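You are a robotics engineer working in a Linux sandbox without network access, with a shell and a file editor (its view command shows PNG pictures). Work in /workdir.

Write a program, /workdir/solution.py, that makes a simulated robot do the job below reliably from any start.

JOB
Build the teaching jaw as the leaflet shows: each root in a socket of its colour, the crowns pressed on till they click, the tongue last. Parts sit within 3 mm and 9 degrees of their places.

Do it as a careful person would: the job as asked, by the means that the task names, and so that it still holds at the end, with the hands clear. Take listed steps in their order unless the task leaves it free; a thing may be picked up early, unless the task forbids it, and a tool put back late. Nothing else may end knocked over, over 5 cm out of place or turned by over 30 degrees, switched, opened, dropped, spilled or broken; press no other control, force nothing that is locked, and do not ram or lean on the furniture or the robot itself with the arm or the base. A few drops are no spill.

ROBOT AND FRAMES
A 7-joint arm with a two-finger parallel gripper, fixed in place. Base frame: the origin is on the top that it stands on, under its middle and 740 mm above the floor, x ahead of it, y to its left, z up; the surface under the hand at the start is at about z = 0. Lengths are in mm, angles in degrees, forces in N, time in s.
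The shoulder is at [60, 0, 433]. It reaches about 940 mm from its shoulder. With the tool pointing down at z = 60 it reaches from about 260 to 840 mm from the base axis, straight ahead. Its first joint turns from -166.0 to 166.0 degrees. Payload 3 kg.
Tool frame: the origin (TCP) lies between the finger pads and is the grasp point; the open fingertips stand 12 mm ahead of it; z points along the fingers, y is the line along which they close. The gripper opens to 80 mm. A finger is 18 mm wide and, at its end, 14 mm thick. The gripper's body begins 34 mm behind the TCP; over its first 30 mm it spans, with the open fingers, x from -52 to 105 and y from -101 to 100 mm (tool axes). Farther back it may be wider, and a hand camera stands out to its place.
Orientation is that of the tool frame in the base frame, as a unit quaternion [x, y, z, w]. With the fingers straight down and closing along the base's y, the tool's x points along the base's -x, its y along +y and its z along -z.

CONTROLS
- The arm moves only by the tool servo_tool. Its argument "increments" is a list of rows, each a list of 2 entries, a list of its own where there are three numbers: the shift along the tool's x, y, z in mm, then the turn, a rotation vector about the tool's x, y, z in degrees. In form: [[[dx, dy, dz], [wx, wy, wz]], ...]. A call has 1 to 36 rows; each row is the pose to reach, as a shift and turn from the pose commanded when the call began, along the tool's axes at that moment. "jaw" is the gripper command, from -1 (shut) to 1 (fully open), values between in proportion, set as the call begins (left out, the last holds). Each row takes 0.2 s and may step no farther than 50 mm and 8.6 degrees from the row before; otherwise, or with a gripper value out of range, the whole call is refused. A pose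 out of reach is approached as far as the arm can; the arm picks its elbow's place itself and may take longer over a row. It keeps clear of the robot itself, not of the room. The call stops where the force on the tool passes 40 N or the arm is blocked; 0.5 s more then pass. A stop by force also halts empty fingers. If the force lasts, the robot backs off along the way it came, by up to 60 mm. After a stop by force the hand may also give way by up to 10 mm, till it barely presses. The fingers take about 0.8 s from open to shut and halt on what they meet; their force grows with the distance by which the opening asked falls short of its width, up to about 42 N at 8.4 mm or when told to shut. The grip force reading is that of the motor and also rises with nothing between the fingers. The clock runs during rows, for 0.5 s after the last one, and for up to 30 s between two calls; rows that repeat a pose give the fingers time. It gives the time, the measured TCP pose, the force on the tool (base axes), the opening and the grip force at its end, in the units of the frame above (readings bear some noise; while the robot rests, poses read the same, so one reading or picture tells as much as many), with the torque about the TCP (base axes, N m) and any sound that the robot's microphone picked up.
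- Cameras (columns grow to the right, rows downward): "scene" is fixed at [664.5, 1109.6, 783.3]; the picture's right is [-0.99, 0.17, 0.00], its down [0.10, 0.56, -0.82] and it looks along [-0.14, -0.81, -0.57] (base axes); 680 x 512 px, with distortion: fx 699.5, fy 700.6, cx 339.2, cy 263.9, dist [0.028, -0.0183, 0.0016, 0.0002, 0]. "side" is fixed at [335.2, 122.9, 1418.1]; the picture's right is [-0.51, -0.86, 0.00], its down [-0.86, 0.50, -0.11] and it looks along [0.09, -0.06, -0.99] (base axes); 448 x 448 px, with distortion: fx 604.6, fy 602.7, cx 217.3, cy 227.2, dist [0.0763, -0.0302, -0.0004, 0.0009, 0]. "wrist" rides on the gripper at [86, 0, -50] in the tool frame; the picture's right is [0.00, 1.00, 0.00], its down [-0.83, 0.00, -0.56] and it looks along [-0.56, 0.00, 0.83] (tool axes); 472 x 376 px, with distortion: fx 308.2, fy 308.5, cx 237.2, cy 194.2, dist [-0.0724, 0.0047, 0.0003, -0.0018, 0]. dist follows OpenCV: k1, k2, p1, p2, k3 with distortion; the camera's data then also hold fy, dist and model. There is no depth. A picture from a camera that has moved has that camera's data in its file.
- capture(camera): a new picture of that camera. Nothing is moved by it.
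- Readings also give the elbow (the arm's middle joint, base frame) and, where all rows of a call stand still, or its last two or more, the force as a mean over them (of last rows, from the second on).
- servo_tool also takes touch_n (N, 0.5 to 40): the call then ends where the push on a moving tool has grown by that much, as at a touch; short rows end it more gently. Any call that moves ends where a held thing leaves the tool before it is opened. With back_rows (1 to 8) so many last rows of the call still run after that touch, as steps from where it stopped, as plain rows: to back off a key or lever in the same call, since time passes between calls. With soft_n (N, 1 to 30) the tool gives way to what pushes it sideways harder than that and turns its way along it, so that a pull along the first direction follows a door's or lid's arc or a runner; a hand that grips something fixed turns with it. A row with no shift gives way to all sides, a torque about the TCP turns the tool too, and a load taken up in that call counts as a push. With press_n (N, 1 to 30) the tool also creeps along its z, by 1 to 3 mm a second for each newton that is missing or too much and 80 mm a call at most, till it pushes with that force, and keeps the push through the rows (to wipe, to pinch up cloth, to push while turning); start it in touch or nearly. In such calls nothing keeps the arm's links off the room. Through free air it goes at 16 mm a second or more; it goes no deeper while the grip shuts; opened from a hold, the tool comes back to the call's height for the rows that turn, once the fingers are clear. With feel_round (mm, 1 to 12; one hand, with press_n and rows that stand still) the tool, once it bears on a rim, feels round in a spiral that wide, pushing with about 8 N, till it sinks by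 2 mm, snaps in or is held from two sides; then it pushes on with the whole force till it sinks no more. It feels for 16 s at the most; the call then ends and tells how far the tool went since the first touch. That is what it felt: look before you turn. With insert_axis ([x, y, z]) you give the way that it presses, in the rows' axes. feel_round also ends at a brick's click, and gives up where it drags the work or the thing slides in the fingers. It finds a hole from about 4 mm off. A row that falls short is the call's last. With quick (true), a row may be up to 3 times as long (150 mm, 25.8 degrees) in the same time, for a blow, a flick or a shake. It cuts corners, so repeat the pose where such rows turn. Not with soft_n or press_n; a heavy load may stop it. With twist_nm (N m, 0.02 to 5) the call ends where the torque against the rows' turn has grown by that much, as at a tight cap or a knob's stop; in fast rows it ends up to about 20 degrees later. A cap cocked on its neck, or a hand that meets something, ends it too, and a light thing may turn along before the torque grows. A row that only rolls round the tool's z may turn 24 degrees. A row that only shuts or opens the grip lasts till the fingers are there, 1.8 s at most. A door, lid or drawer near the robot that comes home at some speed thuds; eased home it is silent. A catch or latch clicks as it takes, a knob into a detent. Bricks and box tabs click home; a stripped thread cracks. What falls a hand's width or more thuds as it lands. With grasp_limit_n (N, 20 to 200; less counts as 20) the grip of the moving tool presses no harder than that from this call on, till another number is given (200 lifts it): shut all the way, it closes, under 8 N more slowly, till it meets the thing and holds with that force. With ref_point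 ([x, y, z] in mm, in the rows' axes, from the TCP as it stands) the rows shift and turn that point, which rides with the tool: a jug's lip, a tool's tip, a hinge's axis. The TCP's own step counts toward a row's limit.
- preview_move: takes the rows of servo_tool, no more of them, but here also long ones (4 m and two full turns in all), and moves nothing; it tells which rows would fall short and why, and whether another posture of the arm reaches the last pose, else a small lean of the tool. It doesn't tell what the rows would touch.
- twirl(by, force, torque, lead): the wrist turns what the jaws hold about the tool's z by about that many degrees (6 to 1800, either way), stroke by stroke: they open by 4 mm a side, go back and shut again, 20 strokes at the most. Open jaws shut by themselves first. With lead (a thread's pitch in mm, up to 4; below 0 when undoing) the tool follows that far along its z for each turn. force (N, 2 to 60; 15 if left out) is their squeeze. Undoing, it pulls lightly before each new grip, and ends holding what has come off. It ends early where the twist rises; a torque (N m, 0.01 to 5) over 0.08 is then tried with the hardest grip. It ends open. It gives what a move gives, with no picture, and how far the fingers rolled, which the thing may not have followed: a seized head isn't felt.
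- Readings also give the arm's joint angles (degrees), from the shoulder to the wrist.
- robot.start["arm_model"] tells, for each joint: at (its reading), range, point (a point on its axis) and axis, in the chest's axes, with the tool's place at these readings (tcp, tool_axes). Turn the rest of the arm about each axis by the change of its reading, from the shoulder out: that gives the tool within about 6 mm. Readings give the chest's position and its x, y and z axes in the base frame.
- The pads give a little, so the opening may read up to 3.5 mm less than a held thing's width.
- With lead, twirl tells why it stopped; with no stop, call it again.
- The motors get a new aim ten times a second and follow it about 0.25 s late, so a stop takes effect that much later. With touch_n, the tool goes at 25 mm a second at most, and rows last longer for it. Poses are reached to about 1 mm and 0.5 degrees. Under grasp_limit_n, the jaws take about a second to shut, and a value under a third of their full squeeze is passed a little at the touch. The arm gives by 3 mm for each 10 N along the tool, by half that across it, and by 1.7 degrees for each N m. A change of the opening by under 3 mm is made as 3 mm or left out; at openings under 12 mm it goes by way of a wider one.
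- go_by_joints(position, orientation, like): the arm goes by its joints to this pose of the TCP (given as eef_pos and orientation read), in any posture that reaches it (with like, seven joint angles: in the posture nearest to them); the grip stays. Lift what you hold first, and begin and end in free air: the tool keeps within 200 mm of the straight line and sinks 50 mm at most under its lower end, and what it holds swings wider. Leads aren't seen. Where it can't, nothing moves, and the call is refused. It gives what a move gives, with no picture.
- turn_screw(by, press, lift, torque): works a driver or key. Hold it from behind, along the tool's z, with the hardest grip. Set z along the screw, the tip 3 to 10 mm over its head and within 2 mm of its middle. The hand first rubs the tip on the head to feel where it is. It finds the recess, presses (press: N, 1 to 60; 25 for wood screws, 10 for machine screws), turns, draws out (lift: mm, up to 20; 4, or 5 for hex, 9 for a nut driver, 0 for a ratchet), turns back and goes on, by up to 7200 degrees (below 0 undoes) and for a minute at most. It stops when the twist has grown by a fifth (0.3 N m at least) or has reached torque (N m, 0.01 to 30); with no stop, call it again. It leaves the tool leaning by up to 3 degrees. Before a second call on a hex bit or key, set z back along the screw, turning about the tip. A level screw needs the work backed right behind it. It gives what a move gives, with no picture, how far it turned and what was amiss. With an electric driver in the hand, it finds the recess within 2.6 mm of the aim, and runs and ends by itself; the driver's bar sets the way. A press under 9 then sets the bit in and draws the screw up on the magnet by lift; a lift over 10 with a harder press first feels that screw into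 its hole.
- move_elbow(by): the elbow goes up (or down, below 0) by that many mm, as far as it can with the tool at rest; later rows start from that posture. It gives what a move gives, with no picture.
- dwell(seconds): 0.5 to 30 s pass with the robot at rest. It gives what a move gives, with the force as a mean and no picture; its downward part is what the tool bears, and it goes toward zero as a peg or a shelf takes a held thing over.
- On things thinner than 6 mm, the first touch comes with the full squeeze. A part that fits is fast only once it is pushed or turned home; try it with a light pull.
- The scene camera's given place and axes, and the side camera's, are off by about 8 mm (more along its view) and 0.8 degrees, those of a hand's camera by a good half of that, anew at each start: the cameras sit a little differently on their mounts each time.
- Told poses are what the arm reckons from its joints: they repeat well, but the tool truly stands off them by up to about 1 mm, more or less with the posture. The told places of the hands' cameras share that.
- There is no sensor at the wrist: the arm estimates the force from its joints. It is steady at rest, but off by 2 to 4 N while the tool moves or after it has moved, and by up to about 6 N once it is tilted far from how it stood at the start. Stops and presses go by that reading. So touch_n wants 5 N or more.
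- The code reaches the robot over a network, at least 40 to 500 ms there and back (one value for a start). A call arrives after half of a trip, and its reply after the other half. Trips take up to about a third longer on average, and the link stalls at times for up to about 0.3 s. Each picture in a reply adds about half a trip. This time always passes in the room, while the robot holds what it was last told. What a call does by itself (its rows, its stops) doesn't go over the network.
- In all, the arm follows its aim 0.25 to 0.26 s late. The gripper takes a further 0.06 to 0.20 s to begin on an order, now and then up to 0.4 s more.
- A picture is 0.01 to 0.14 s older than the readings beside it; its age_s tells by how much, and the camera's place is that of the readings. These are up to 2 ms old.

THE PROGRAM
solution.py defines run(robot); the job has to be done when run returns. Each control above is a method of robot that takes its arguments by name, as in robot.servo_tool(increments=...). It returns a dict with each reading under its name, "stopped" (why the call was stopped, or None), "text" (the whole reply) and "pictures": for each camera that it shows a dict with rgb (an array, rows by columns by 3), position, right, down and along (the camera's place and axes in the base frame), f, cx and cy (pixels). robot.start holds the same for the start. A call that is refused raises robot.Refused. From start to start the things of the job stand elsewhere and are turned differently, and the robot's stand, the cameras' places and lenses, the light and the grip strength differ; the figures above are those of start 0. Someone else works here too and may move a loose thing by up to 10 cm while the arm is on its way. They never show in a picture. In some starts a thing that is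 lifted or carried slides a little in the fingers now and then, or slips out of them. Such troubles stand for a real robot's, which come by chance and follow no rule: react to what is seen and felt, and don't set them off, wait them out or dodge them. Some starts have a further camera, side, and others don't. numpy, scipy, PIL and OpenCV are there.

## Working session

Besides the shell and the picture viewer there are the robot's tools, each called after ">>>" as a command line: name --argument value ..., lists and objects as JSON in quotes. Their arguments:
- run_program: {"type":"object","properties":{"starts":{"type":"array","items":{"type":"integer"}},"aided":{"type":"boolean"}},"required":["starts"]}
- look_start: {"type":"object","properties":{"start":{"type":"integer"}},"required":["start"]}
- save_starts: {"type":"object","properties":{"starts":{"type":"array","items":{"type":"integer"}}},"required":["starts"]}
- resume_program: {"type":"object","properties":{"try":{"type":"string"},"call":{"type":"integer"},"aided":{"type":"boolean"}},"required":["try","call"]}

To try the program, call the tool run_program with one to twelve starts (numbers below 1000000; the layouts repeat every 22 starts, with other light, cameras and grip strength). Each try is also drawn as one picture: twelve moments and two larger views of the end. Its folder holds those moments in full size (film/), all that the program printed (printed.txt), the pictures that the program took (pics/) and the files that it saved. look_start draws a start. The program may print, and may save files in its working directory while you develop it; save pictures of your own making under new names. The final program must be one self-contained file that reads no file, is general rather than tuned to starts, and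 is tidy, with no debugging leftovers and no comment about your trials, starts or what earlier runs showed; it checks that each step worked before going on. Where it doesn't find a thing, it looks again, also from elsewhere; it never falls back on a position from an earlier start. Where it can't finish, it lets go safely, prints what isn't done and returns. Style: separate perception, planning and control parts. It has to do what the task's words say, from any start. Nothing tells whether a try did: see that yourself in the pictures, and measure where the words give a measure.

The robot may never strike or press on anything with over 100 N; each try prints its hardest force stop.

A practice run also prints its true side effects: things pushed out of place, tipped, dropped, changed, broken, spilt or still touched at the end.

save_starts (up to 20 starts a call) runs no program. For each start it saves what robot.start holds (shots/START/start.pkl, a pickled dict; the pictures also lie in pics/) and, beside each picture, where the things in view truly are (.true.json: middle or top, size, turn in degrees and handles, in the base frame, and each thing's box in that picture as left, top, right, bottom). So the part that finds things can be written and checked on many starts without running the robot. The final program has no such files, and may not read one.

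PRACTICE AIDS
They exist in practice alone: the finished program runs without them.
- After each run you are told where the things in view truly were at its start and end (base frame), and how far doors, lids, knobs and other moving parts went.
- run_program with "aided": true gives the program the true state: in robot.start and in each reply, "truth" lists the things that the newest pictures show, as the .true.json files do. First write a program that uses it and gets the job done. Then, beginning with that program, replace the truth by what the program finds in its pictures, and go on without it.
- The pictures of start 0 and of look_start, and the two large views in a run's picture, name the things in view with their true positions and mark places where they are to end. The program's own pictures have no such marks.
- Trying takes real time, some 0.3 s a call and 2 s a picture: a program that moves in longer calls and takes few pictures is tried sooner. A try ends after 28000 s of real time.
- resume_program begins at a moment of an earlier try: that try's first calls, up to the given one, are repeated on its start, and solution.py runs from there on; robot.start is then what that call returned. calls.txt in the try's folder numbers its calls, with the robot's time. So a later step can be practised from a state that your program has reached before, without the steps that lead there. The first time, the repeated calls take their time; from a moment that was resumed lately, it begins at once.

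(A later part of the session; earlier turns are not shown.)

```bash
cd /workdir && cat src/24_scene.py && cat src/23_parts.py
```

```text
# ======================================================================================
# Perception: what is known of the table, and of the part in the fingers
# ======================================================================================

class Scene:
    def __init__(self):
        self.stand = Thing(STAND, np.eye(4))
        self.jaw = self.table = None
        self.jaw_support = 0.0
        self.fixtures = []
        self.sightings = []
        self.suspects = []
        self.filled = set()

    def seat(self, kind, number):
        return self.jaw.pose @ kind.seats[number]

    def open_seats(self, kind):
        return [number for number in range(len(kind.seats)) if (kind, number) not in self.filled]

    def failures(self, part):
        """How often work on such a part at that spot has come to nothing."""
        return sum(other.shape is part.shape and np.linalg.norm(other.middle - part.middle) < 15
                   for other in self.suspects)

    def worth(self, found):
        return found.score * 0.6 ** self.failures(found.thing)

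    @property
    def believed(self):
        """The fits that best account for the parts still to be fitted, one at most for each sighting."""
        needed = [kind for kind in KINDS for _ in self.open_seats(kind)]
        worths = np.zeros((len(self.sightings), len(needed)))
        for row, rivals in zip(worths, self.sightings):
            for kind, found in rivals.items():
                row[[kind is other for other in needed]] = self.worth(found)
        return [self.sightings[row][needed[column]] for row, column in zip(*linear_sum_assignment(-worths))
                if worths[row, column] > 0]

    def nearest(self, part):
        """The believed fit of such a part at about that spot, or None."""
        away = {found: np.linalg.norm(found.thing.middle - part.middle)
                for found in self.believed if found.thing.shape is part.shape}
        return min((found for found in away if away[found] < 25), key=away.get, default=None)

    def lacks(self, kind):
        """Whether a part of this kind is missing or in doubt."""
        sure = [found for found in self.believed if found.thing.shape is kind and self.worth(found) > FAINT]
        return len(sure) < len(self.open_seats(kind))

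    def seated(self, but=None):
        return [Thing(kind, self.seat(kind, number)) for kind, number in self.filled - {but}]

    @property
    def standing(self):
        return [self.stand, *filter(None, [self.jaw]), *self.fixtures, *self.seated()]

    @property
    def parts(self):
        return [found.thing for found in self.believed]

    @property
    def things(self):
        return self.standing + self.parts

    def things_but(self, thing):
        return [other for other in self.things if other is not thing]

    @property
    def wanted(self):
        return [kind for kind in KINDS if self.open_seats(kind)]

    def expect(self, part):
        self.sightings.append({part.shape: Fit(part, 1, 1, 100)})

    def forget(self, part):
        self.sightings = [rivals for rivals in self.sightings
                          if not any(overlap(found.thing, part) for found in rivals.values())]

    def find_jaw(self, views, calibrate=False):
        """Finds the jaw, where it was or anywhere else in the views; tells whether it did."""
        def fitted(jaw, calibrate=False):
            seated = [Thing(kind, jaw.pose @ kind.seats[number]) for kind, number in self.filled]
            return fit_jaw(jaw, views, [self.stand, *self.fixtures, *seated, *self.parts], calibrate)

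        fits = [fitted(guess) for guess in (self.jaw, spot_jaw(views)) if guess]
        best = fits and fitted(max(fits, key=lambda found: found.score).thing, calibrate)
        if not best or best.score < FAINT:
            return False
        self.jaw, self.jaw_support = best.thing, best.support
        return True

    def sight_jaw(self, view, held):
        """The jaw's pose as one view shows it, which takes up small errors of the arm; None if it seems moved."""
        found = fit_jaw(self.jaw, [view], self.things_but(self.jaw) + [held], slack=(4, 4, 0.01, 0.01, 0.01, 1))
        below = place(inverse(self.jaw.pose), held.middle)
        shift = np.linalg.norm(place(found.thing.pose, below) - held.middle)
        print("   jaw", f"{found.support:.2f}/{self.jaw_support:.2f} n{found.count} shift {shift:.1f}")  # DEV
        if found.count < 40:
            return self.jaw.pose
        return found.thing.pose if shift < 2.5 and found.support > 0.7 * self.jaw_support else None

    def seating(self, kind, number, views):
        """The part that shows at a seat, or None, and whether it is home.

        A part shows if it is nearly as plain as the jaw, or else much plainer than what it would cover.
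        """
        seat, bare = self.seat(kind, number), Thing(vacancy(kind, number), self.jaw.pose)
        others = [self.jaw, *self.fixtures, *self.seated((kind, number))]
        fits = [fit(Thing(kind, seat @ flat(0, 0, rise, 0)), views, [2, 1.5, 1], (0.7, 0.7, 3, 2, 2, 2), others)
                for rise in (0, 5, 10, 15, 20)]
        best = max(fits, key=lambda found: found.score * (1.2 if found is fits[0] else 1))
        empty = fit(bare, views, [1, 0.8], FIXED, [thing for thing in others if not overlap(thing, bare)])
        proud = best.thing.pose[2, 3] - seat[2, 3]
        print("   seating", kind.name, number, f"{best.support:.2f} {best.paint:.2f} n{best.count} proud {proud:.1f} ratio {best.plainness / (empty.plainness + 1e-3):.2f}", turn_of(inverse(seat) @ best.thing.pose).round(1))  # DEV
        if best.plainness > np.clip(1.35 * empty.plainness, 0.45 * self.jaw_support, 0.7 * self.jaw_support):
            return best.thing, abs(proud) < 2.2
        return None, False

    def find_fixtures(self, views):
        self.table, self.fixtures = Table(views), []
        for shape in (LEAFLET, TRAY, TRAY, GLOVE_BOX, JAR):
            self.fixtures += filter(None, [find_fixture(shape, views, self.standing, self.table)])

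    def find_all_parts(self, views):
        corners = place(self.jaw.pose, block([-560, 560], [-400, 400], [0]))[:, :2]
        self.sightings = find_parts(views, self.standing, self.table, corners.min(0), corners.max(0), self.wanted)

    def unmoved(self, views, centre, reach):
        """Whether the jaw and the trays about a spot stand as they did."""
        for thing in around(centre, [self.jaw] + [thing for thing in self.fixtures if thing.shape is TRAY], reach):
            again = fit(thing, views, [2, 1.5, 1], others=self.things_but(thing))
            print("   unmoved", thing.shape.name, f"{again.support:.2f} n{again.count}", np.round(difference(again.thing.pose, thing.pose), 1))  # DEV
            if again.count > 150 and (again.support < 0.2 or difference(again.thing.pose, thing.pose)[0] > 5):
                return False
        return True

    def update(self, views, centre, reach):
        """Takes in close views of a square of the table."""
        def in_sight(part):
            return (np.abs(part.middle - centre)[:2].max() < reach
                    and len(nearest_views(views, part.middle, self.standing)) > 1)

        stale = [rivals for rivals in self.sightings if any(in_sight(found.thing) for found in rivals.values())]
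        expected = [found.thing for rivals in stale for found in rivals.values() if found.thing.shape in self.wanted]
        self.sightings = [rivals for rivals in self.sightings if rivals not in stale]
        self.sightings += find_parts(views, self.things, self.table, centre[:2] - reach, centre[:2] + reach,
                                     self.wanted, expected)


def held_in(view, part, doubt):
    """How a part that was taken like this sits in the fingers; it may have slid, and in doubt also swung."""
    closing = view.tool[:3, 1]
    across = unit(np.cross(closing, UP))
    axes = np.c_[across, closing, np.cross(across, closing)]

    def best(starts, slack):
        return max((fit(start, [view], [2.5, 1.5, 1, 0.7], slack, axes=axes) for start in starts),
                   key=lambda found: found.score)

    def moved(part, slide, turn):
        grip = pose(view.tool[:3, 3])
        return Thing(part.shape, grip @ pose(-slide * UP, turn) @ inverse(grip) @ part.pose)

    side = part.pose[:3, np.abs(closing @ part.pose[:3, :2]).argmax()]
    squaring = np.degrees(np.cross(side, closing) * np.sign(side @ closing))
    starts = [part] + [moved(part, 0, share * squaring) for share in (0.5, 1) if np.linalg.norm(squaring) > 4]
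    snug, loose = (0.4, 0.4, 1, 1, 0.7, 1.5), (0.6, 0.4, 2, 1.5, 2, 2)
    found = best(starts, snug)
    tell = lambda f: f"{f.score:.2f} {((f.thing.pose - part.pose)[:3, 3] @ axes).round(1)} {(turn_of(f.thing.pose @ inverse(part.pose)) @ axes).round(1)}"  # DEV
    print("   hold", tell(found))  # DEV
    if doubt or found.score < DIM:
        slid = best([moved(found.thing, slide, pitch * closing) for slide in range(-3, 22, 3)
                     for pitch in ((-6, 0, 6) if doubt else (0,))], loose if doubt else snug)
        print("   loose", tell(slid))  # DEV
        if slid.score > max(0.17, 1.1 * found.score):
            found = slid
    return found.thing if found.score > FAINT else part



# ======================================================================================
# Perception: finding the loose parts
# ======================================================================================

PART_COLOURS = sorted({colour for kind in KINDS for colour in kind.colours} - {"mirror", "hollow"})
GREYISH = ("metal", "white")
# The parts' colours that tell against a backdrop; against any other they tell nothing.
TELLING = {"table": set(PART_COLOURS) - {"black"},
           "grey": set(PART_COLOURS) - {"black", *GREYISH},
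           "pink": {"ivory"}}
CELL = 4
MUTE = 1e4  # the height given to pixels that tell nothing about any cell
FAINT, DIM, CLEAR = 0.08, 0.13, 0.3
UPENDED = pose(turn=(180, 0, 0))


def grey_tops(view, known):
    """Masks of the evenly lit tops of the trays and the jaw's plate, and of the trays' holes."""
    tops, holes = np.zeros((2, *view.usable.shape), np.uint8)
    for thing in known:
        if thing.shape in HOLES:
            plate = thing.shape.pieces[0]
            view.paint(tops, place(thing.pose, plate[plate[:, 2] > 0] * (0.95, 0.97, 1)), 1)
        if thing.shape is TRAY:
            for x, y, _ in HOLES[TRAY]:
                view.paint(holes, place(thing.pose, block([x - 14, x + 14], [y - 14, y + 14], [TRAY_HEIGHT])), 1)
    return tops & view.usable > holes, holes > 0


def cues(view, known):
    """For each pixel: how much it looks like a loose part, and how high the known thing behind it reaches."""
    tones = view.raw - view.camera.cast
    like = {colour: likeness(tones, colour) for colour in {*PART_COLOURS, *TELLING}}
    backdrops = [*TELLING, None]
    backdrop, height = np.zeros(view.usable.shape, np.uint8), np.zeros(view.usable.shape, np.float32)
    for thing in known:
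        for colour, piece in zip(thing.shape.colours, thing.shape.pieces):
            corners = place(thing.pose, piece)
            mask = np.zeros_like(backdrop)
            view.paint(mask, corners, backdrops.index(colour if colour in TELLING else None))
            backdrop = np.maximum(backdrop, mask)
            height = np.maximum(height, (mask > 0) * np.float32(corners[:, 2].max()))
    backdrop = cv2.dilate(backdrop, np.ones((3, 3)))
    odd = np.zeros_like(height)
    for number, (colour, telling) in enumerate(TELLING.items()):
        here = np.max([like[its] for its in telling], 0) * (1 - like[colour]) * (1 - like["table"])
        odd[backdrop == number] = here[backdrop == number]
    tops, holes = grey_tops(view, known)
    tops &= backdrop == backdrops.index("grey")
    if tops.sum() > 200:
        darker = np.median(tones[tops, 0]) - tones[tops, 0]
        odd[tops] = np.maximum(odd[tops], ((darker - 0.2) / 0.15).clip(0, 1) * (1 - like["table"][tops]))
    height[like["table"] > 0.6] = 0
    return np.dstack([odd * view.usable, np.where(view.usable & ~holes, height, MUTE)])


class Evidence:
    """Cells above the table, with how well the views agree that a loose part fills them."""

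    def __init__(self, views, known, table, low, high):
        self.views, self.known, self.maps = views, known, [cues(view, known) for view in views]
        self.cells = lattice(*(np.arange(a, b, CELL, dtype=float) for a, b in zip(low, high)), np.arange(2, 68, CELL))
        inside = table.margin(self.cells[:, :, 0]) > 15
        self.filled = np.zeros(self.cells.shape[:3], np.float32)
        coarse = self.agreement(self.cells[::2, ::2, ::2])
        likely = ndimage.maximum_filter(coarse, 3).repeat(2, 0).repeat(2, 1).repeat(2, 2) > 0.3
        likely = likely[tuple(map(slice, self.filled.shape))] & inside[..., None]
        self.filled[likely] = self.agreement(self.cells[likely])
        for thing in known:
            self.explain(thing, 1)

    def weights(self, points):
        """Yields each view with the points' pixels, how odd these look and how much they say."""
        for view, image in zip(self.views, self.maps):
            pixels = view.project(points)
            odd, height = np.moveaxis(sample(image, pixels), -1, 0)
            yield view, pixels, odd, np.where(points[..., 2] > height, sample(view.usable, pixels), odd)

    def agreement(self, points):
        votes = total = 0
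        for _, _, odd, weight in self.weights(points):
            votes, total = votes + odd * weight, total + weight * (2 - odd)
        return votes / (total + 1)

    def colours(self, points):
        """For each of the parts' colours, how often it shows at the points."""
        votes, total = np.zeros((len(PART_COLOURS), len(points))), 0.5
        for view, pixels, odd, weight in self.weights(points):
            tones = view.tones(pixels)
            votes += [weight * likeness(tones, colour) * (odd if colour in GREYISH else 1) for colour in PART_COLOURS]
            total = total + weight
        return dict(zip(PART_COLOURS, votes / total))

    def borne_out(self, fits):
        """The fits that still count. Trays are grey too, so a grey part counts as far as it stands out from them."""
        for found in fits:
            if set(found.thing.shape.colours) & set(GREYISH):
                top_up = found.thing if tilt_of(found.thing.pose) < 100 else turned(found.thing, UPENDED)
                points = place(top_up.pose, np.vstack(list(stuffing(top_up.shape).values())))
                outside = np.min([depth(points, thing) for thing in self.known], 0) > 0
                share = (self.agreement(points) * outside).sum() / (outside.sum() + 1)
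                found.paint *= np.clip((share - 0.15) / 0.2, 0, 1)
        return [found for found in fits if found.score > FAINT]

    def explain(self, thing, margin):
        filled = self.filled > 0.1
        self.filled[filled] *= depth(self.cells[filled], thing) > margin

    def account_for(self, part):
        """Takes a found part out of the evidence, with the cells behind and before it that it made seem filled."""
        for view, image in zip(self.views, self.maps):
            silhouette = np.zeros_like(view.usable)
            view.cover(silhouette, part, 1)
            image[cv2.dilate(silhouette, np.ones((3, 3))) > 0] = 0, MUTE
        self.explain(part, 10)
        filled = self.filled > 0.1
        self.filled[filled] = np.minimum(self.filled[filled], self.agreement(self.cells[filled]))

    def dismiss(self, cells, weights):
        """Clears a lump that no part explains. A long one may be two parts in a row, and is only cut through."""
        away = np.linalg.norm((cells - np.average(cells, 0, weights))[:, :2], axis=1)
        if away.max() > 27 and (away.max() < 55 or weights.max() > 0.7):
            cells = cells[away < away.min() + max(13, 0.35 * away.max())]
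        self.filled[tuple(np.round((cells - self.cells[0, 0, 0]) / CELL).astype(int).T)] = 0

    def take_lump(self):
        """The cells and weights of the strongest lump that is left, or None."""
        strength = ndimage.uniform_filter(self.filled * (self.filled > 0.3), 3) * (self.filled > 0.3)
        peak = np.unravel_index(strength.argmax(), strength.shape)
        if strength[peak] < 0.12:
            return None
        box = tuple(slice(max(0, k - 25), k + 26) for k in peak)
        labels, _ = ndimage.label(self.filled[box] > 0.3, np.ones((3, 3, 3)))
        lump = labels == labels[tuple(k - part.start for k, part in zip(peak, box))]
        return self.cells[box][lump], self.filled[box][lump]


def depth(points, thing):
    """How far outside the thing the points lie, below zero inside."""
    along = place(inverse(thing.pose), points) @ FACETS.T
    return np.min([(along - bounds).max(-1) for bounds in thing.shape.bounds], 0)


@functools.cache
def stuffing(kind):
    """Points that fill a kind's shape, by colour."""
    points = (kind.middle + block(*[np.arange(-half + 1, half, kind.radius / 7) for half in kind.half]))
    inside = np.array([(points @ FACETS.T < bounds).all(1) for bounds in kind.bounds])
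    return {colour: points[inside[np.array(kind.colours) == colour].any(0)]
            for colour in PART_COLOURS if colour in kind.colours}


def resting_height(spot, known):
    """Where a part's foot stands at this spot: in a hole or socket, on a tray or the jaw's plate, or on the table."""
    for thing in known:
        if thing.shape in HOLES and depth(np.r_[spot[:2], 5], thing) < 0:
            holes = place(thing.pose, HOLES[thing.shape])
            misses = np.linalg.norm((holes - spot)[:, :2], axis=1)
            return holes[misses.argmin()] if misses.min() < 9 else np.r_[spot[:2], thing.shape.pieces[0][:, 2].max()]
    return np.r_[spot[:2], 0]


TUMBLES = np.array([flat(0, 0, 0, heading) @ pose(turn=(0, tilt, 0)) @ flat(0, 0, 0, roll)
                    for tilt, count in ((25, 6), (55, 10), (88, 16), (180, 1))
                    for heading in np.arange(count) * 360 / count for roll in range(0, 360, 90)])


def guesses(cells, weights, evidence, known, kinds):
    """Likely kinds and poses for a lump: (upright ones, tumbled ones)."""
    low = cells.min(0) - 3 * CELL
    box = lattice(*(np.arange(a, b, CELL) for a, b in zip(low, cells.max(0) + 3.5 * CELL)))
    colours = {colour: share.reshape(box.shape[:3]) for colour, share in evidence.colours(box.reshape(-1, 3)).items()}
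    centre = np.average(cells, 0, weights)
    for reach in (40, 25):
        nearness = np.exp(-(np.linalg.norm(cells - centre, axis=1) / reach) ** 2)
        centre = np.average(cells, 0, weights * nearness + 1e-9)

    def rate(kind, poses):
        shares = []
        for colour, points in stuffing(kind).items():
            at = (points @ poses[:, :3, :3].transpose(0, 2, 1) + poses[:, None, :3, 3] - low) / CELL
            shares.append(ndimage.map_coordinates(colours[colour], np.moveaxis(at, -1, 0), order=1).mean(1))
        return np.prod(shares, 0) ** (1 / len(shares))

    upright, tumbled = [], []
    spots = [resting_height(centre + shift, known) for shift in block(*[np.arange(-12, 13, 4)] * 2, [0])]
    for kind in kinds:
        if min(colours[colour].max() for colour in stuffing(kind)) < 0.1:
            continue
        yaws = np.arange(0, 360 if kind.keyed else 180, 45)
        poses = np.array([pose(spot) for spot in spots]) @ np.array([flat(0, 0, 0, yaw) for yaw in yaws])[:, None]
        poses = poses.reshape(-1, 4, 4)
        rates = rate(kind, poses).reshape(len(yaws), -1)
        upright += [(rates.max(), Thing(kind, poses[k * len(spots) + row.argmax()])) for k, row in enumerate(rates)]
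        poses = pose(centre) @ TUMBLES @ pose(-kind.middle)
        poses[:, 2, 3] -= np.minimum(0, (kind.corners @ poses[:, 2, :3].T + poses[:, 2, 3]).min(0))
        for step in (8, 4, 2):
            shifts = np.vstack([np.zeros(3), step * np.eye(3), -step * np.eye(3)])
            tries = np.repeat(poses[:, None], len(shifts), 1)
            tries[..., :3, 3] += shifts
            rates = rate(kind, tries.reshape(-1, 4, 4)).reshape(len(poses), -1)
            best = np.argsort(-rates.max(1))[:step * 4]
            poses, rates = tries[best, rates[best].argmax(1)], rates[best].max(1)
        tumbled += [(value, Thing(kind, T)) for value, T in zip(rates, poses)]
    top = max((value for value, _ in upright + tumbled), default=0)
    return [[thing for value, thing in group if value > max(share * top, 0.05)]
            for group, share in ((upright, 0.25), (tumbled, 0.45))]


def sunk(points, thing, in_holes):
    """How deep the points reach into a thing. With in_holes, its holes give them room."""
    inside = -depth(points, thing)
    if in_holes and thing.shape in HOLES:
        local, holes = place(inverse(thing.pose), points), np.array(HOLES[thing.shape])
        beside = np.abs(local[:, None, :2] - holes[:, :2]).max(2).min(1) - HOLE_HALF
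        inside = np.minimum(inside, np.maximum(beside, holes[0, 2] - local[:, 2]))
    return inside.max()


def rests(thing, known):
    """Whether the thing is borne by the table, a tray or the jaw, and sinks into nothing."""
    corners = np.vstack([place(thing.pose, thing.shape.corners), thing.middle])
    lowest = corners[:, 2].min()
    if lowest < -4 or any(sunk(corners, other, thing.shape.rooted) > 5 for other in known):
        return False
    return lowest < 5 or any(depth(corners - 4 * UP, other).min() < 0 for other in known if other.shape in HOLES)


def stood(thing, known):
    """The thing set upright where it is."""
    return Thing(thing.shape, flat(*resting_height(thing.middle, known), yaw_of(thing.pose)))


def turned(thing, turn):
    """The thing turned about its middle, by a turn in its own frame."""
    centre = pose(thing.shape.middle)
    return Thing(thing.shape, thing.pose @ centre @ turn @ inverse(centre))


def overturned(found):
    """Other ways up that a crown may be: end over end and, where the fit is poor, on its side."""
    turns = [flat(0, 0, 0, yaw) @ UPENDED for yaw in (0, 90)]
    if found.score < CLEAR:
        level = pose(turn=-turn_of(found.thing.pose))
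        turns += [level @ flat(0, 0, 0, heading) @ pose(turn=(0, 90, 0)) @ flat(0, 0, 0, roll)
                  for heading in range(0, 360, 30) for roll in (0, 90)]
    return [turned(found.thing, turn) for turn in turns]


def gaping(thing, views, known):
    """How plainly the mouth of a crown's hollow shows where this pose puts it, from 0 to 1."""
    views = [view for view in views if unit(thing.middle - view.eye) @ thing.pose[:3, 2] > 0.25]
    if thing.shape not in MOUTHS or not views:
        return 0
    mouth = fit(Thing(MOUTHS[thing.shape], thing.pose), views, [1.2, 0.8], (0.5, 0.5, 0.5, 2, 2, 2), known)
    return np.clip((mouth.score - 0.26) / 0.1, 0, 1)


def nearest_views(views, spot, known):
    views = [view for view in views if view.sees(spot) and not hidden(view.eye, spot[None], known)[0]]
    return sorted(views, key=lambda view: np.linalg.norm(view.eye - spot))[:7]


def around(spot, things, reach=200):
    return [thing for thing in things if np.linalg.norm(thing.middle - spot) < thing.shape.radius + reach]


def contest(upright, tumbled, views, known, merit):
    """Gives the best fit of each likely kind, best first. Upright ones are preferred; crowns are tried both ways up."""
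    def refine(things, slack):
        rough = [fit(thing, views, [3, 2], slack, known) for thing in things]
        rough = sorted(zip(map(merit, rough), rough), key=lambda result: -result[0])
        firsts = {found.thing.shape: found for value, found in rough[::-1] if value > 0.4 * rough[0][0]}
        chosen = {*firsts.values(), *(found for _, found in rough[:4])}
        return [fit(found.thing, views, [2, 1.5, 1, 1], slack, known) for found in chosen]

    free = refine(tumbled, FREE)
    upright = upright + [stood(found.thing, known) for found in free if tilt_of(found.thing.pose) < 12]
    erect = refine(upright, UPRIGHT)
    crowns = {found.thing.shape: found for found in sorted(free + erect, key=merit)
              if found.thing.shape in MOUTHS and found.score > FAINT}
    free += refine([thing for found in crowns.values() for thing in overturned(found)], FREE)
    free = [replace(found, paint=found.paint * (1 + gaping(found.thing, views, known)))
            for found in free if tilt_of(found.thing.pose) > 6]
    results = [(merit(found), found) for found in erect] + [(0.85 * merit(found), found) for found in free]
    results = sorted((result for result in results if result[1].score > FAINT and rests(result[1].thing, known)),
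                     key=lambda result: -result[0])
    best = {}
    for value, found in results:
        if value > 0.5 * results[0][0]:
            best.setdefault(found.thing.shape, found)
    return list(best.values())


def identify(cells, weights, evidence, known, kinds):
    """The fits that explain a lump."""
    centre = np.average(cells, 0, weights)
    return contest(*guesses(cells, weights, evidence, known, kinds), nearest_views(evidence.views, centre, known),
                   around(centre, known),
                   lambda found: found.score * (0.25 + np.average(depth(cells, found.thing) < CELL, weights=weights)))


def confirm(part, views, known):
    """The part fitted anew about where it was, however it may be turned: one fit or none."""
    turns = [pose(turn=(0, 0, yaw)) for yaw in range(0, 360 if part.shape.keyed else 180, 30)]
    upright = [Thing(part.shape, stood(part, known).pose @ turn) for turn in turns]
    tumbled = [Thing(part.shape, part.pose @ turn) for turn in (turns if tilt_of(part.pose) > 1 else turns[:1])]
    return contest(upright, tumbled, views, around(part.middle, known), lambda found: found.score)


def overlap(a, b):
    return min(depth(a.middle, b), depth(b.middle, a)) < 3


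def find_parts(views, known, table, low, high, kinds, expected=()):
    """What stands within a rectangle of the table: for each spot, the fits of the kinds that it may be."""
    evidence, fits = Evidence(views, known, table, low, high), []
    for part in expected:
        fits += evidence.borne_out(confirm(part, views, known + [one for one in expected if not overlap(part, one)]))
    parts = [found.thing for found in fits if found.score > CLEAR]
    for part in parts:
        evidence.account_for(part)
    while (lump := evidence.take_lump()) is not None:
        rivals = evidence.borne_out(identify(*lump, evidence, known + parts, kinds))
        if rivals and (depth(lump[0], rivals[0].thing) < CELL).any():
            fits += rivals
            parts.append(rivals[0].thing)
            evidence.account_for(parts[-1])
        else:
            evidence.dismiss(*lump)
    spots = {}
    for found in sorted(fits, key=lambda found: -found.score):
        first = next((thing for thing in spots if overlap(thing, found.thing)), found.thing)
        spots.setdefault(first, {}).setdefault(found.thing.shape, found)
    return list(spots.values())
```

```bash
cd /workdir && cat sv.py && cat t_crop.py t_upd.py t_moved.py; grep -n "steel" runs/023_start62/out.txt | head -5 | cut -c1-200
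```

```text
"""offline helpers for survey logs"""
import pickle, glob, sys, time
from prog import *
import prog, tl
np.set_printoptions(suppress=True, precision=2, linewidth=160)
def load(path):
    L = pickle.load(open(path, 'rb'))
    for e in L['log']:
        e['pic']['rgb'] = cv2.imdecode(e['pic']['rgb'], cv2.IMREAD_COLOR)
    return L
def survey_log(s): return load(f'/workdir/runs/{"010" if s <= 10 else "011"}_start{s}/log.pkl')
def tool_of(e):
    T = pose(e['eef_pos']); T[:3, :3] = Rotation.from_quat(e['orientation']).as_matrix(); return T
def views_of(L):
    cam = Camera(L['start']['pictures']['wrist'])
    V = []
    for e in L['log']:
        if e['name'] != 'wrist': continue
        v = View(cam, e['pic'], tool_of(e), e['gap'])
        v.rgb = cv2.remap(e['pic']['rgb'], *cam.maps, cv2.INTER_CUBIC, borderMode=cv2.BORDER_REPLICATE)
        V.append(v)
    return V
def truths(L):
    T = {}
    for src in [L['start'].get('truth')] + [e['truth'] for e in L['log']]:
        if not src: continue
        for t in (src['things'] if isinstance(src, dict) else src):
            T.setdefault((t['name'], tuple(np.round(np.array(t['centre']) / 5))), t)
    return list(T.values())
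def mosaic(imgs, cols):
    h = max(i.shape[0] for i in imgs); w = max(i.shape[1] for i in imgs)
    rows = -(-len(imgs) // cols); M = np.zeros((rows * h, cols * w, 3), np.uint8)
    for k, i in enumerate(imgs):
        M[k // cols * h:k // cols * h + i.shape[0], k % cols * w:k % cols * w + i.shape[1]] = i
    return M
def save(name, rgb): cv2.imwrite('/workdir/v/' + name + '.png', np.ascontiguousarray(rgb[..., ::-1]))
def overlay(v, things, zoom=3, centre=None, size=None, others=(), step=1.5, gain=1.0, col=(0,255,255)):
    img = (v.rgb.astype(np.float32) * gain).clip(0, 255).astype(np.uint8)
    if centre is None: x0 = y0 = 0; w, h = img.shape[1::-1]
    else:
        c = v.project(np.asarray(centre, float)); w = h = size
        x0, y0 = int(c[0] - w / 2), int(c[1] - h / 2)
    M = np.array([[zoom, 0, -x0 * zoom + (zoom - 1) / 2], [0, zoom, -y0 * zoom + (zoom - 1) / 2]], float)
    out = cv2.warpAffine(img, M, (int(w * zoom), int(h * zoom)), flags=cv2.INTER_CUBIC)
    for t in things:
        if not v.faces(t): continue
        p, n, k = outline(v, t, others, step)
        for q in v.project(p) @ M[:, :2].T + M[:, 2]:
            x, y = int(round(q[0])), int(round(q[1]))
            if 0 <= x < out.shape[1] and 0 <= y < out.shape[0]: out[y, x] = col
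    return out
def old_views(run, he, names=None):
    S = [s for s in pickle.load(open(f'/workdir/runs/{run}/shots.pkl', 'rb')) if names is None or s['name'] in names]
    cam = Camera(S[0]['pic']); cam.correction = pose(he[:3], he[3:]); V = []
    for s in S:
        v = View(cam, s['pic'], None, s['gap']); v.name = s['name']
        v.rgb = cv2.remap(s['pic']['rgb'], *cam.maps, cv2.INTER_CUBIC, borderMode=cv2.BORDER_REPLICATE); V.append(v)
    return V
HE0, HE16 = [4.04,4.56,-5.1,.34,-.16,.58], [2.71,-2.39,-1.7,.06,.21,.37]
J0, J16 = flat(425.77,57.65,0,-134.56), flat(290.38,289.52,0,-89.86)
SH={s.name:s for s in (STAND,JAW,LEAFLET,TRAY,GLOVE_BOX,JAR,*KINDS)}
def scene_of(s):
    L=survey_log(s); V=views_of(L); V[0].camera.balance(V); fx,c=pickle.load(open('/workdir/fix.pkl','rb'))[s]; V[0].camera.correction=c
    for v in V: v.settle()
    return L,V,[Thing(SH[n],T) for n,T in fx]

def scene12(s):
    L=load(f'/workdir/runs/012_start{s}/log.pkl'); V=views_of(L); V[0].camera.balance(V[:-6]); fx,c=pickle.load(open(f'/workdir/v/fix12_{s}.pkl','rb')); V[0].camera.correction=c
    for v in V: v.settle()
    return L,V,[Thing(SH[n],T) for n,T in fx]
def scene(s): return scene12(s) if s in (0,5,6,7,9,12,14,20,21) else scene_of(s)
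class Run:
    """a recorded job run: R.view(i), R.scene(i)"""
    def __init__(s,name):
        s.L=pickle.load(open(f'/workdir/runs/{name}/log.pkl','rb')); s.log=s.L['log']; s.cam=Camera(s.L['start']['pictures']['wrist'])
        for e in s.log[:40]:
            if e['name']=='wrist': View(s.cam,dict(e['pic'],rgb=np.zeros((376,472,3),np.uint8)),tool_of(e),e['gap'])
        s.cam.correction=s.log[-1]['correction']; s.cam.cast=s.log[-1]['cast']; s.table=None
    def view(s,i):
        e=s.log[i]; p=dict(e['pic'],rgb=cv2.imdecode(e['pic']['rgb'],cv2.IMREAD_COLOR))
        cam=s.cam if e['name']=='wrist' else Camera(p)
        v=View(cam,p,*((tool_of(e),e['gap']) if e['name']=='wrist' else ())); v.rgb=cv2.remap(p['rgb'],*cam.maps,cv2.INTER_CUBIC,borderMode=cv2.BORDER_REPLICATE); return v
    def scene(s,i,table=False):
        e=s.log[i]; S=Scene(); th=lambda d:d and Thing(SH[d[0]],d[1])
        S.jaw=th(e['jaw']); S.fixtures=[th(d) for d in e['fixtures']]; S.sightings=grouped([Fit(th(d),a,b,c) for d,a,b,c in e['sightings']]); S.filled={(SH[n],k) for n,k in e['filled']}
        if table:
            s.table=s.table or Table([s.view(k) for k in range(1,21)]); S.table=s.table
        return S
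    def held(s,i):
        d=s.log[i]['held']; return d and Thing(SH[d[0]],tool_of(s.log[i])@d[1])
    def truth(s,i):
        tr=s.log[i]['truth']; return (tr['things'] if isinstance(tr,dict) else tr) or []

def grouped(fits):
    spots={}
    for found in sorted(fits, key=lambda found: -found.score):
        first = next((thing for thing in spots if overlap(thing, found.thing)), found.thing)
        spots.setdefault(first, {}).setdefault(found.thing.shape, found)
    return list(spots.values())
def allfits(S): return [f for r in S.sightings for f in r.values()]
def tell(f): return f'{f.thing.shape.name} {f.thing.middle.round()} tilt{tilt_of(f.thing.pose):.0f} yaw{yaw_of(f.thing.pose):.0f} s{f.support:.2f} p{f.paint:.2f} n{f.count} ={f.score:.2f}'
from sv import *
# t_crop.py RUN "[idx]" "(x,y,z)" size zoom [o]
R=Run(sys.argv[1]); c=np.array(eval(sys.argv[3]),float); size=int(sys.argv[4]); zoom=float(sys.argv[5]); ov=len(sys.argv)>6; ims=[]
for i in eval(f'list({sys.argv[2]})'):
    v=R.view(i); S=R.scene(min(i+int(sys.argv[7]) if len(sys.argv)>7 else i,len(R.log)-1)); th=[t for t in S.things if t.shape is not STAND]+list(filter(None,[R.held(i)]))
    im=overlay(v,th if ov else [],zoom,c,size,others=[],step=3); cv2.putText(im,str(i),(5,20),0,.7,(255,255,0),2); ims.append(im)
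save('a',mosaic(ims,3))
from sv import *
# t_upd.py RUN "[idx]" "(x,y,z)" reach
R=Run(sys.argv[1]); idx=eval(sys.argv[2]); c=np.array(eval(sys.argv[3]),float); reach=float(sys.argv[4])
V=[R.view(i) for i in idx]; S=R.scene(idx[0],True)
print('before',*[tell(f) for f in allfits(S) if np.linalg.norm(f.thing.middle-c)<reach+60],sep='\n  ')
t=time.time(); S.update(V,c,reach)
print(f'after {time.time()-t:.1f}s',*[tell(f)+(' *' if f in S.believed else '') for f in allfits(S) if np.linalg.norm(f.thing.middle-c)<reach+60],sep='\n  ')
"""when did things move, by the truth in the log"""
import pickle,sys,numpy as np
for name in sys.argv[1:]:
    L=pickle.load(open(f'/workdir/runs/{name}/log.pkl','rb'))['log']; seen=[]; print('==',name)
    for i,e in enumerate(L):
        tr=e['truth']; tr=(tr['things'] if isinstance(tr,dict) else tr) or []
        for t in tr:
            c=np.array(t['centre'])
            if not any(n==t['name'] and np.linalg.norm(c-k)<4 for n,k in seen):
                seen.append((t['name'],c))
                if i>27 and c[2]<34 and np.linalg.norm(c[:2]-e['jaw'][1][:2,3])>125 or (i>27 and 'jaw' in t['name']): print(' ',i,'call',e['number'],'t',e['clock'],t['name'],c,'tilt',t.get('tilt'),'tool',np.round(e['eef_pos']))
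231:[660 p174 t1328] Setback: the steel crown isn't where it was.
234:[677 p181 t1355] Setback: the steel crown isn't where it was.
238:[694 p188 t1384] Setback: the steel crown isn't where it was.
244:[710 p195 t1428] Setback: the steel crown isn't where it was.
256:[741 p210 t1531] Setback: the steel crown isn't where it was.
```

View /workdir/runs/023_start62/film.png

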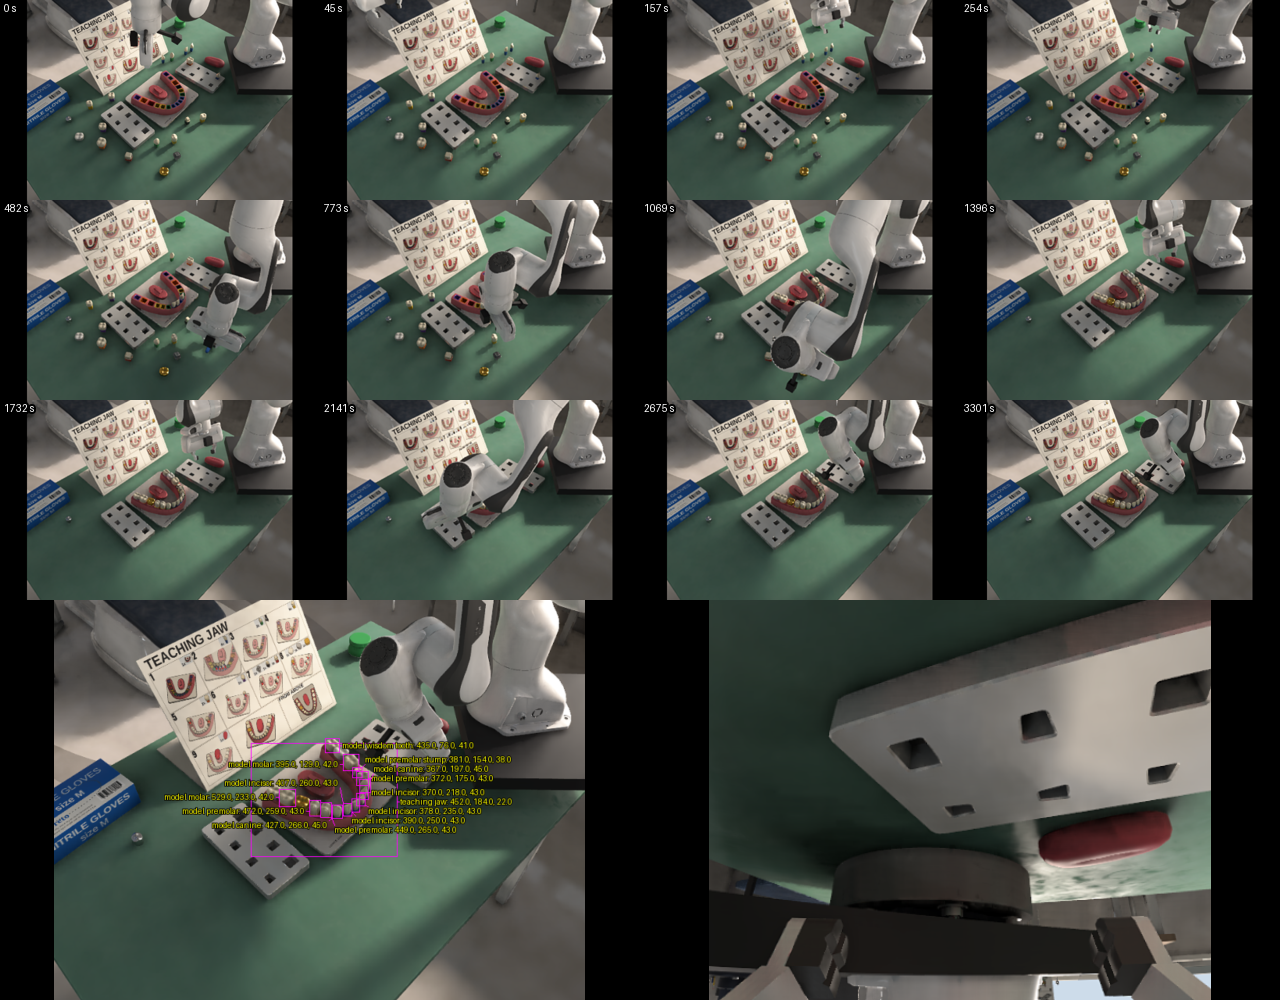

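```bash
cd /workdir && export OMP_NUM_THREADS=1 && python t_crop.py 023_start62 "range(171,181)" "(828,310,8)" 110 3.5 && python t_upd.py 023_start62 "[171,172,173]" "(828,310,8)" 70;  python t_upd.py 023_start62 "[174,175,176,177]" "(828,310,20)" 140; python t_upd.py 023_start62 "[178,179,180]" "(828,310,8)" 70
```

```text
before
  steel crown [828. 310.   8.] tilt7 yaw96 s0.37 p0.44 n189 =0.14
after 1.7s
  steel crown [828. 310.  10.] tilt0 yaw35 s0.45 p0.43 n161 =0.15 *
before
  steel crown [828. 310.  10.] tilt0 yaw35 s0.46 p0.32 n161 =0.12
after 5.7s
  steel crown [828. 310.  10.] tilt0 yaw41 s0.47 p0.58 n170 =0.22 *
before
  steel crown [828. 310.  10.] tilt0 yaw41 s0.47 p0.55 n169 =0.21
after 1.5s
  steel crown [828. 310.  10.] tilt0 yaw36 s0.44 p0.46 n160 =0.16 *
```

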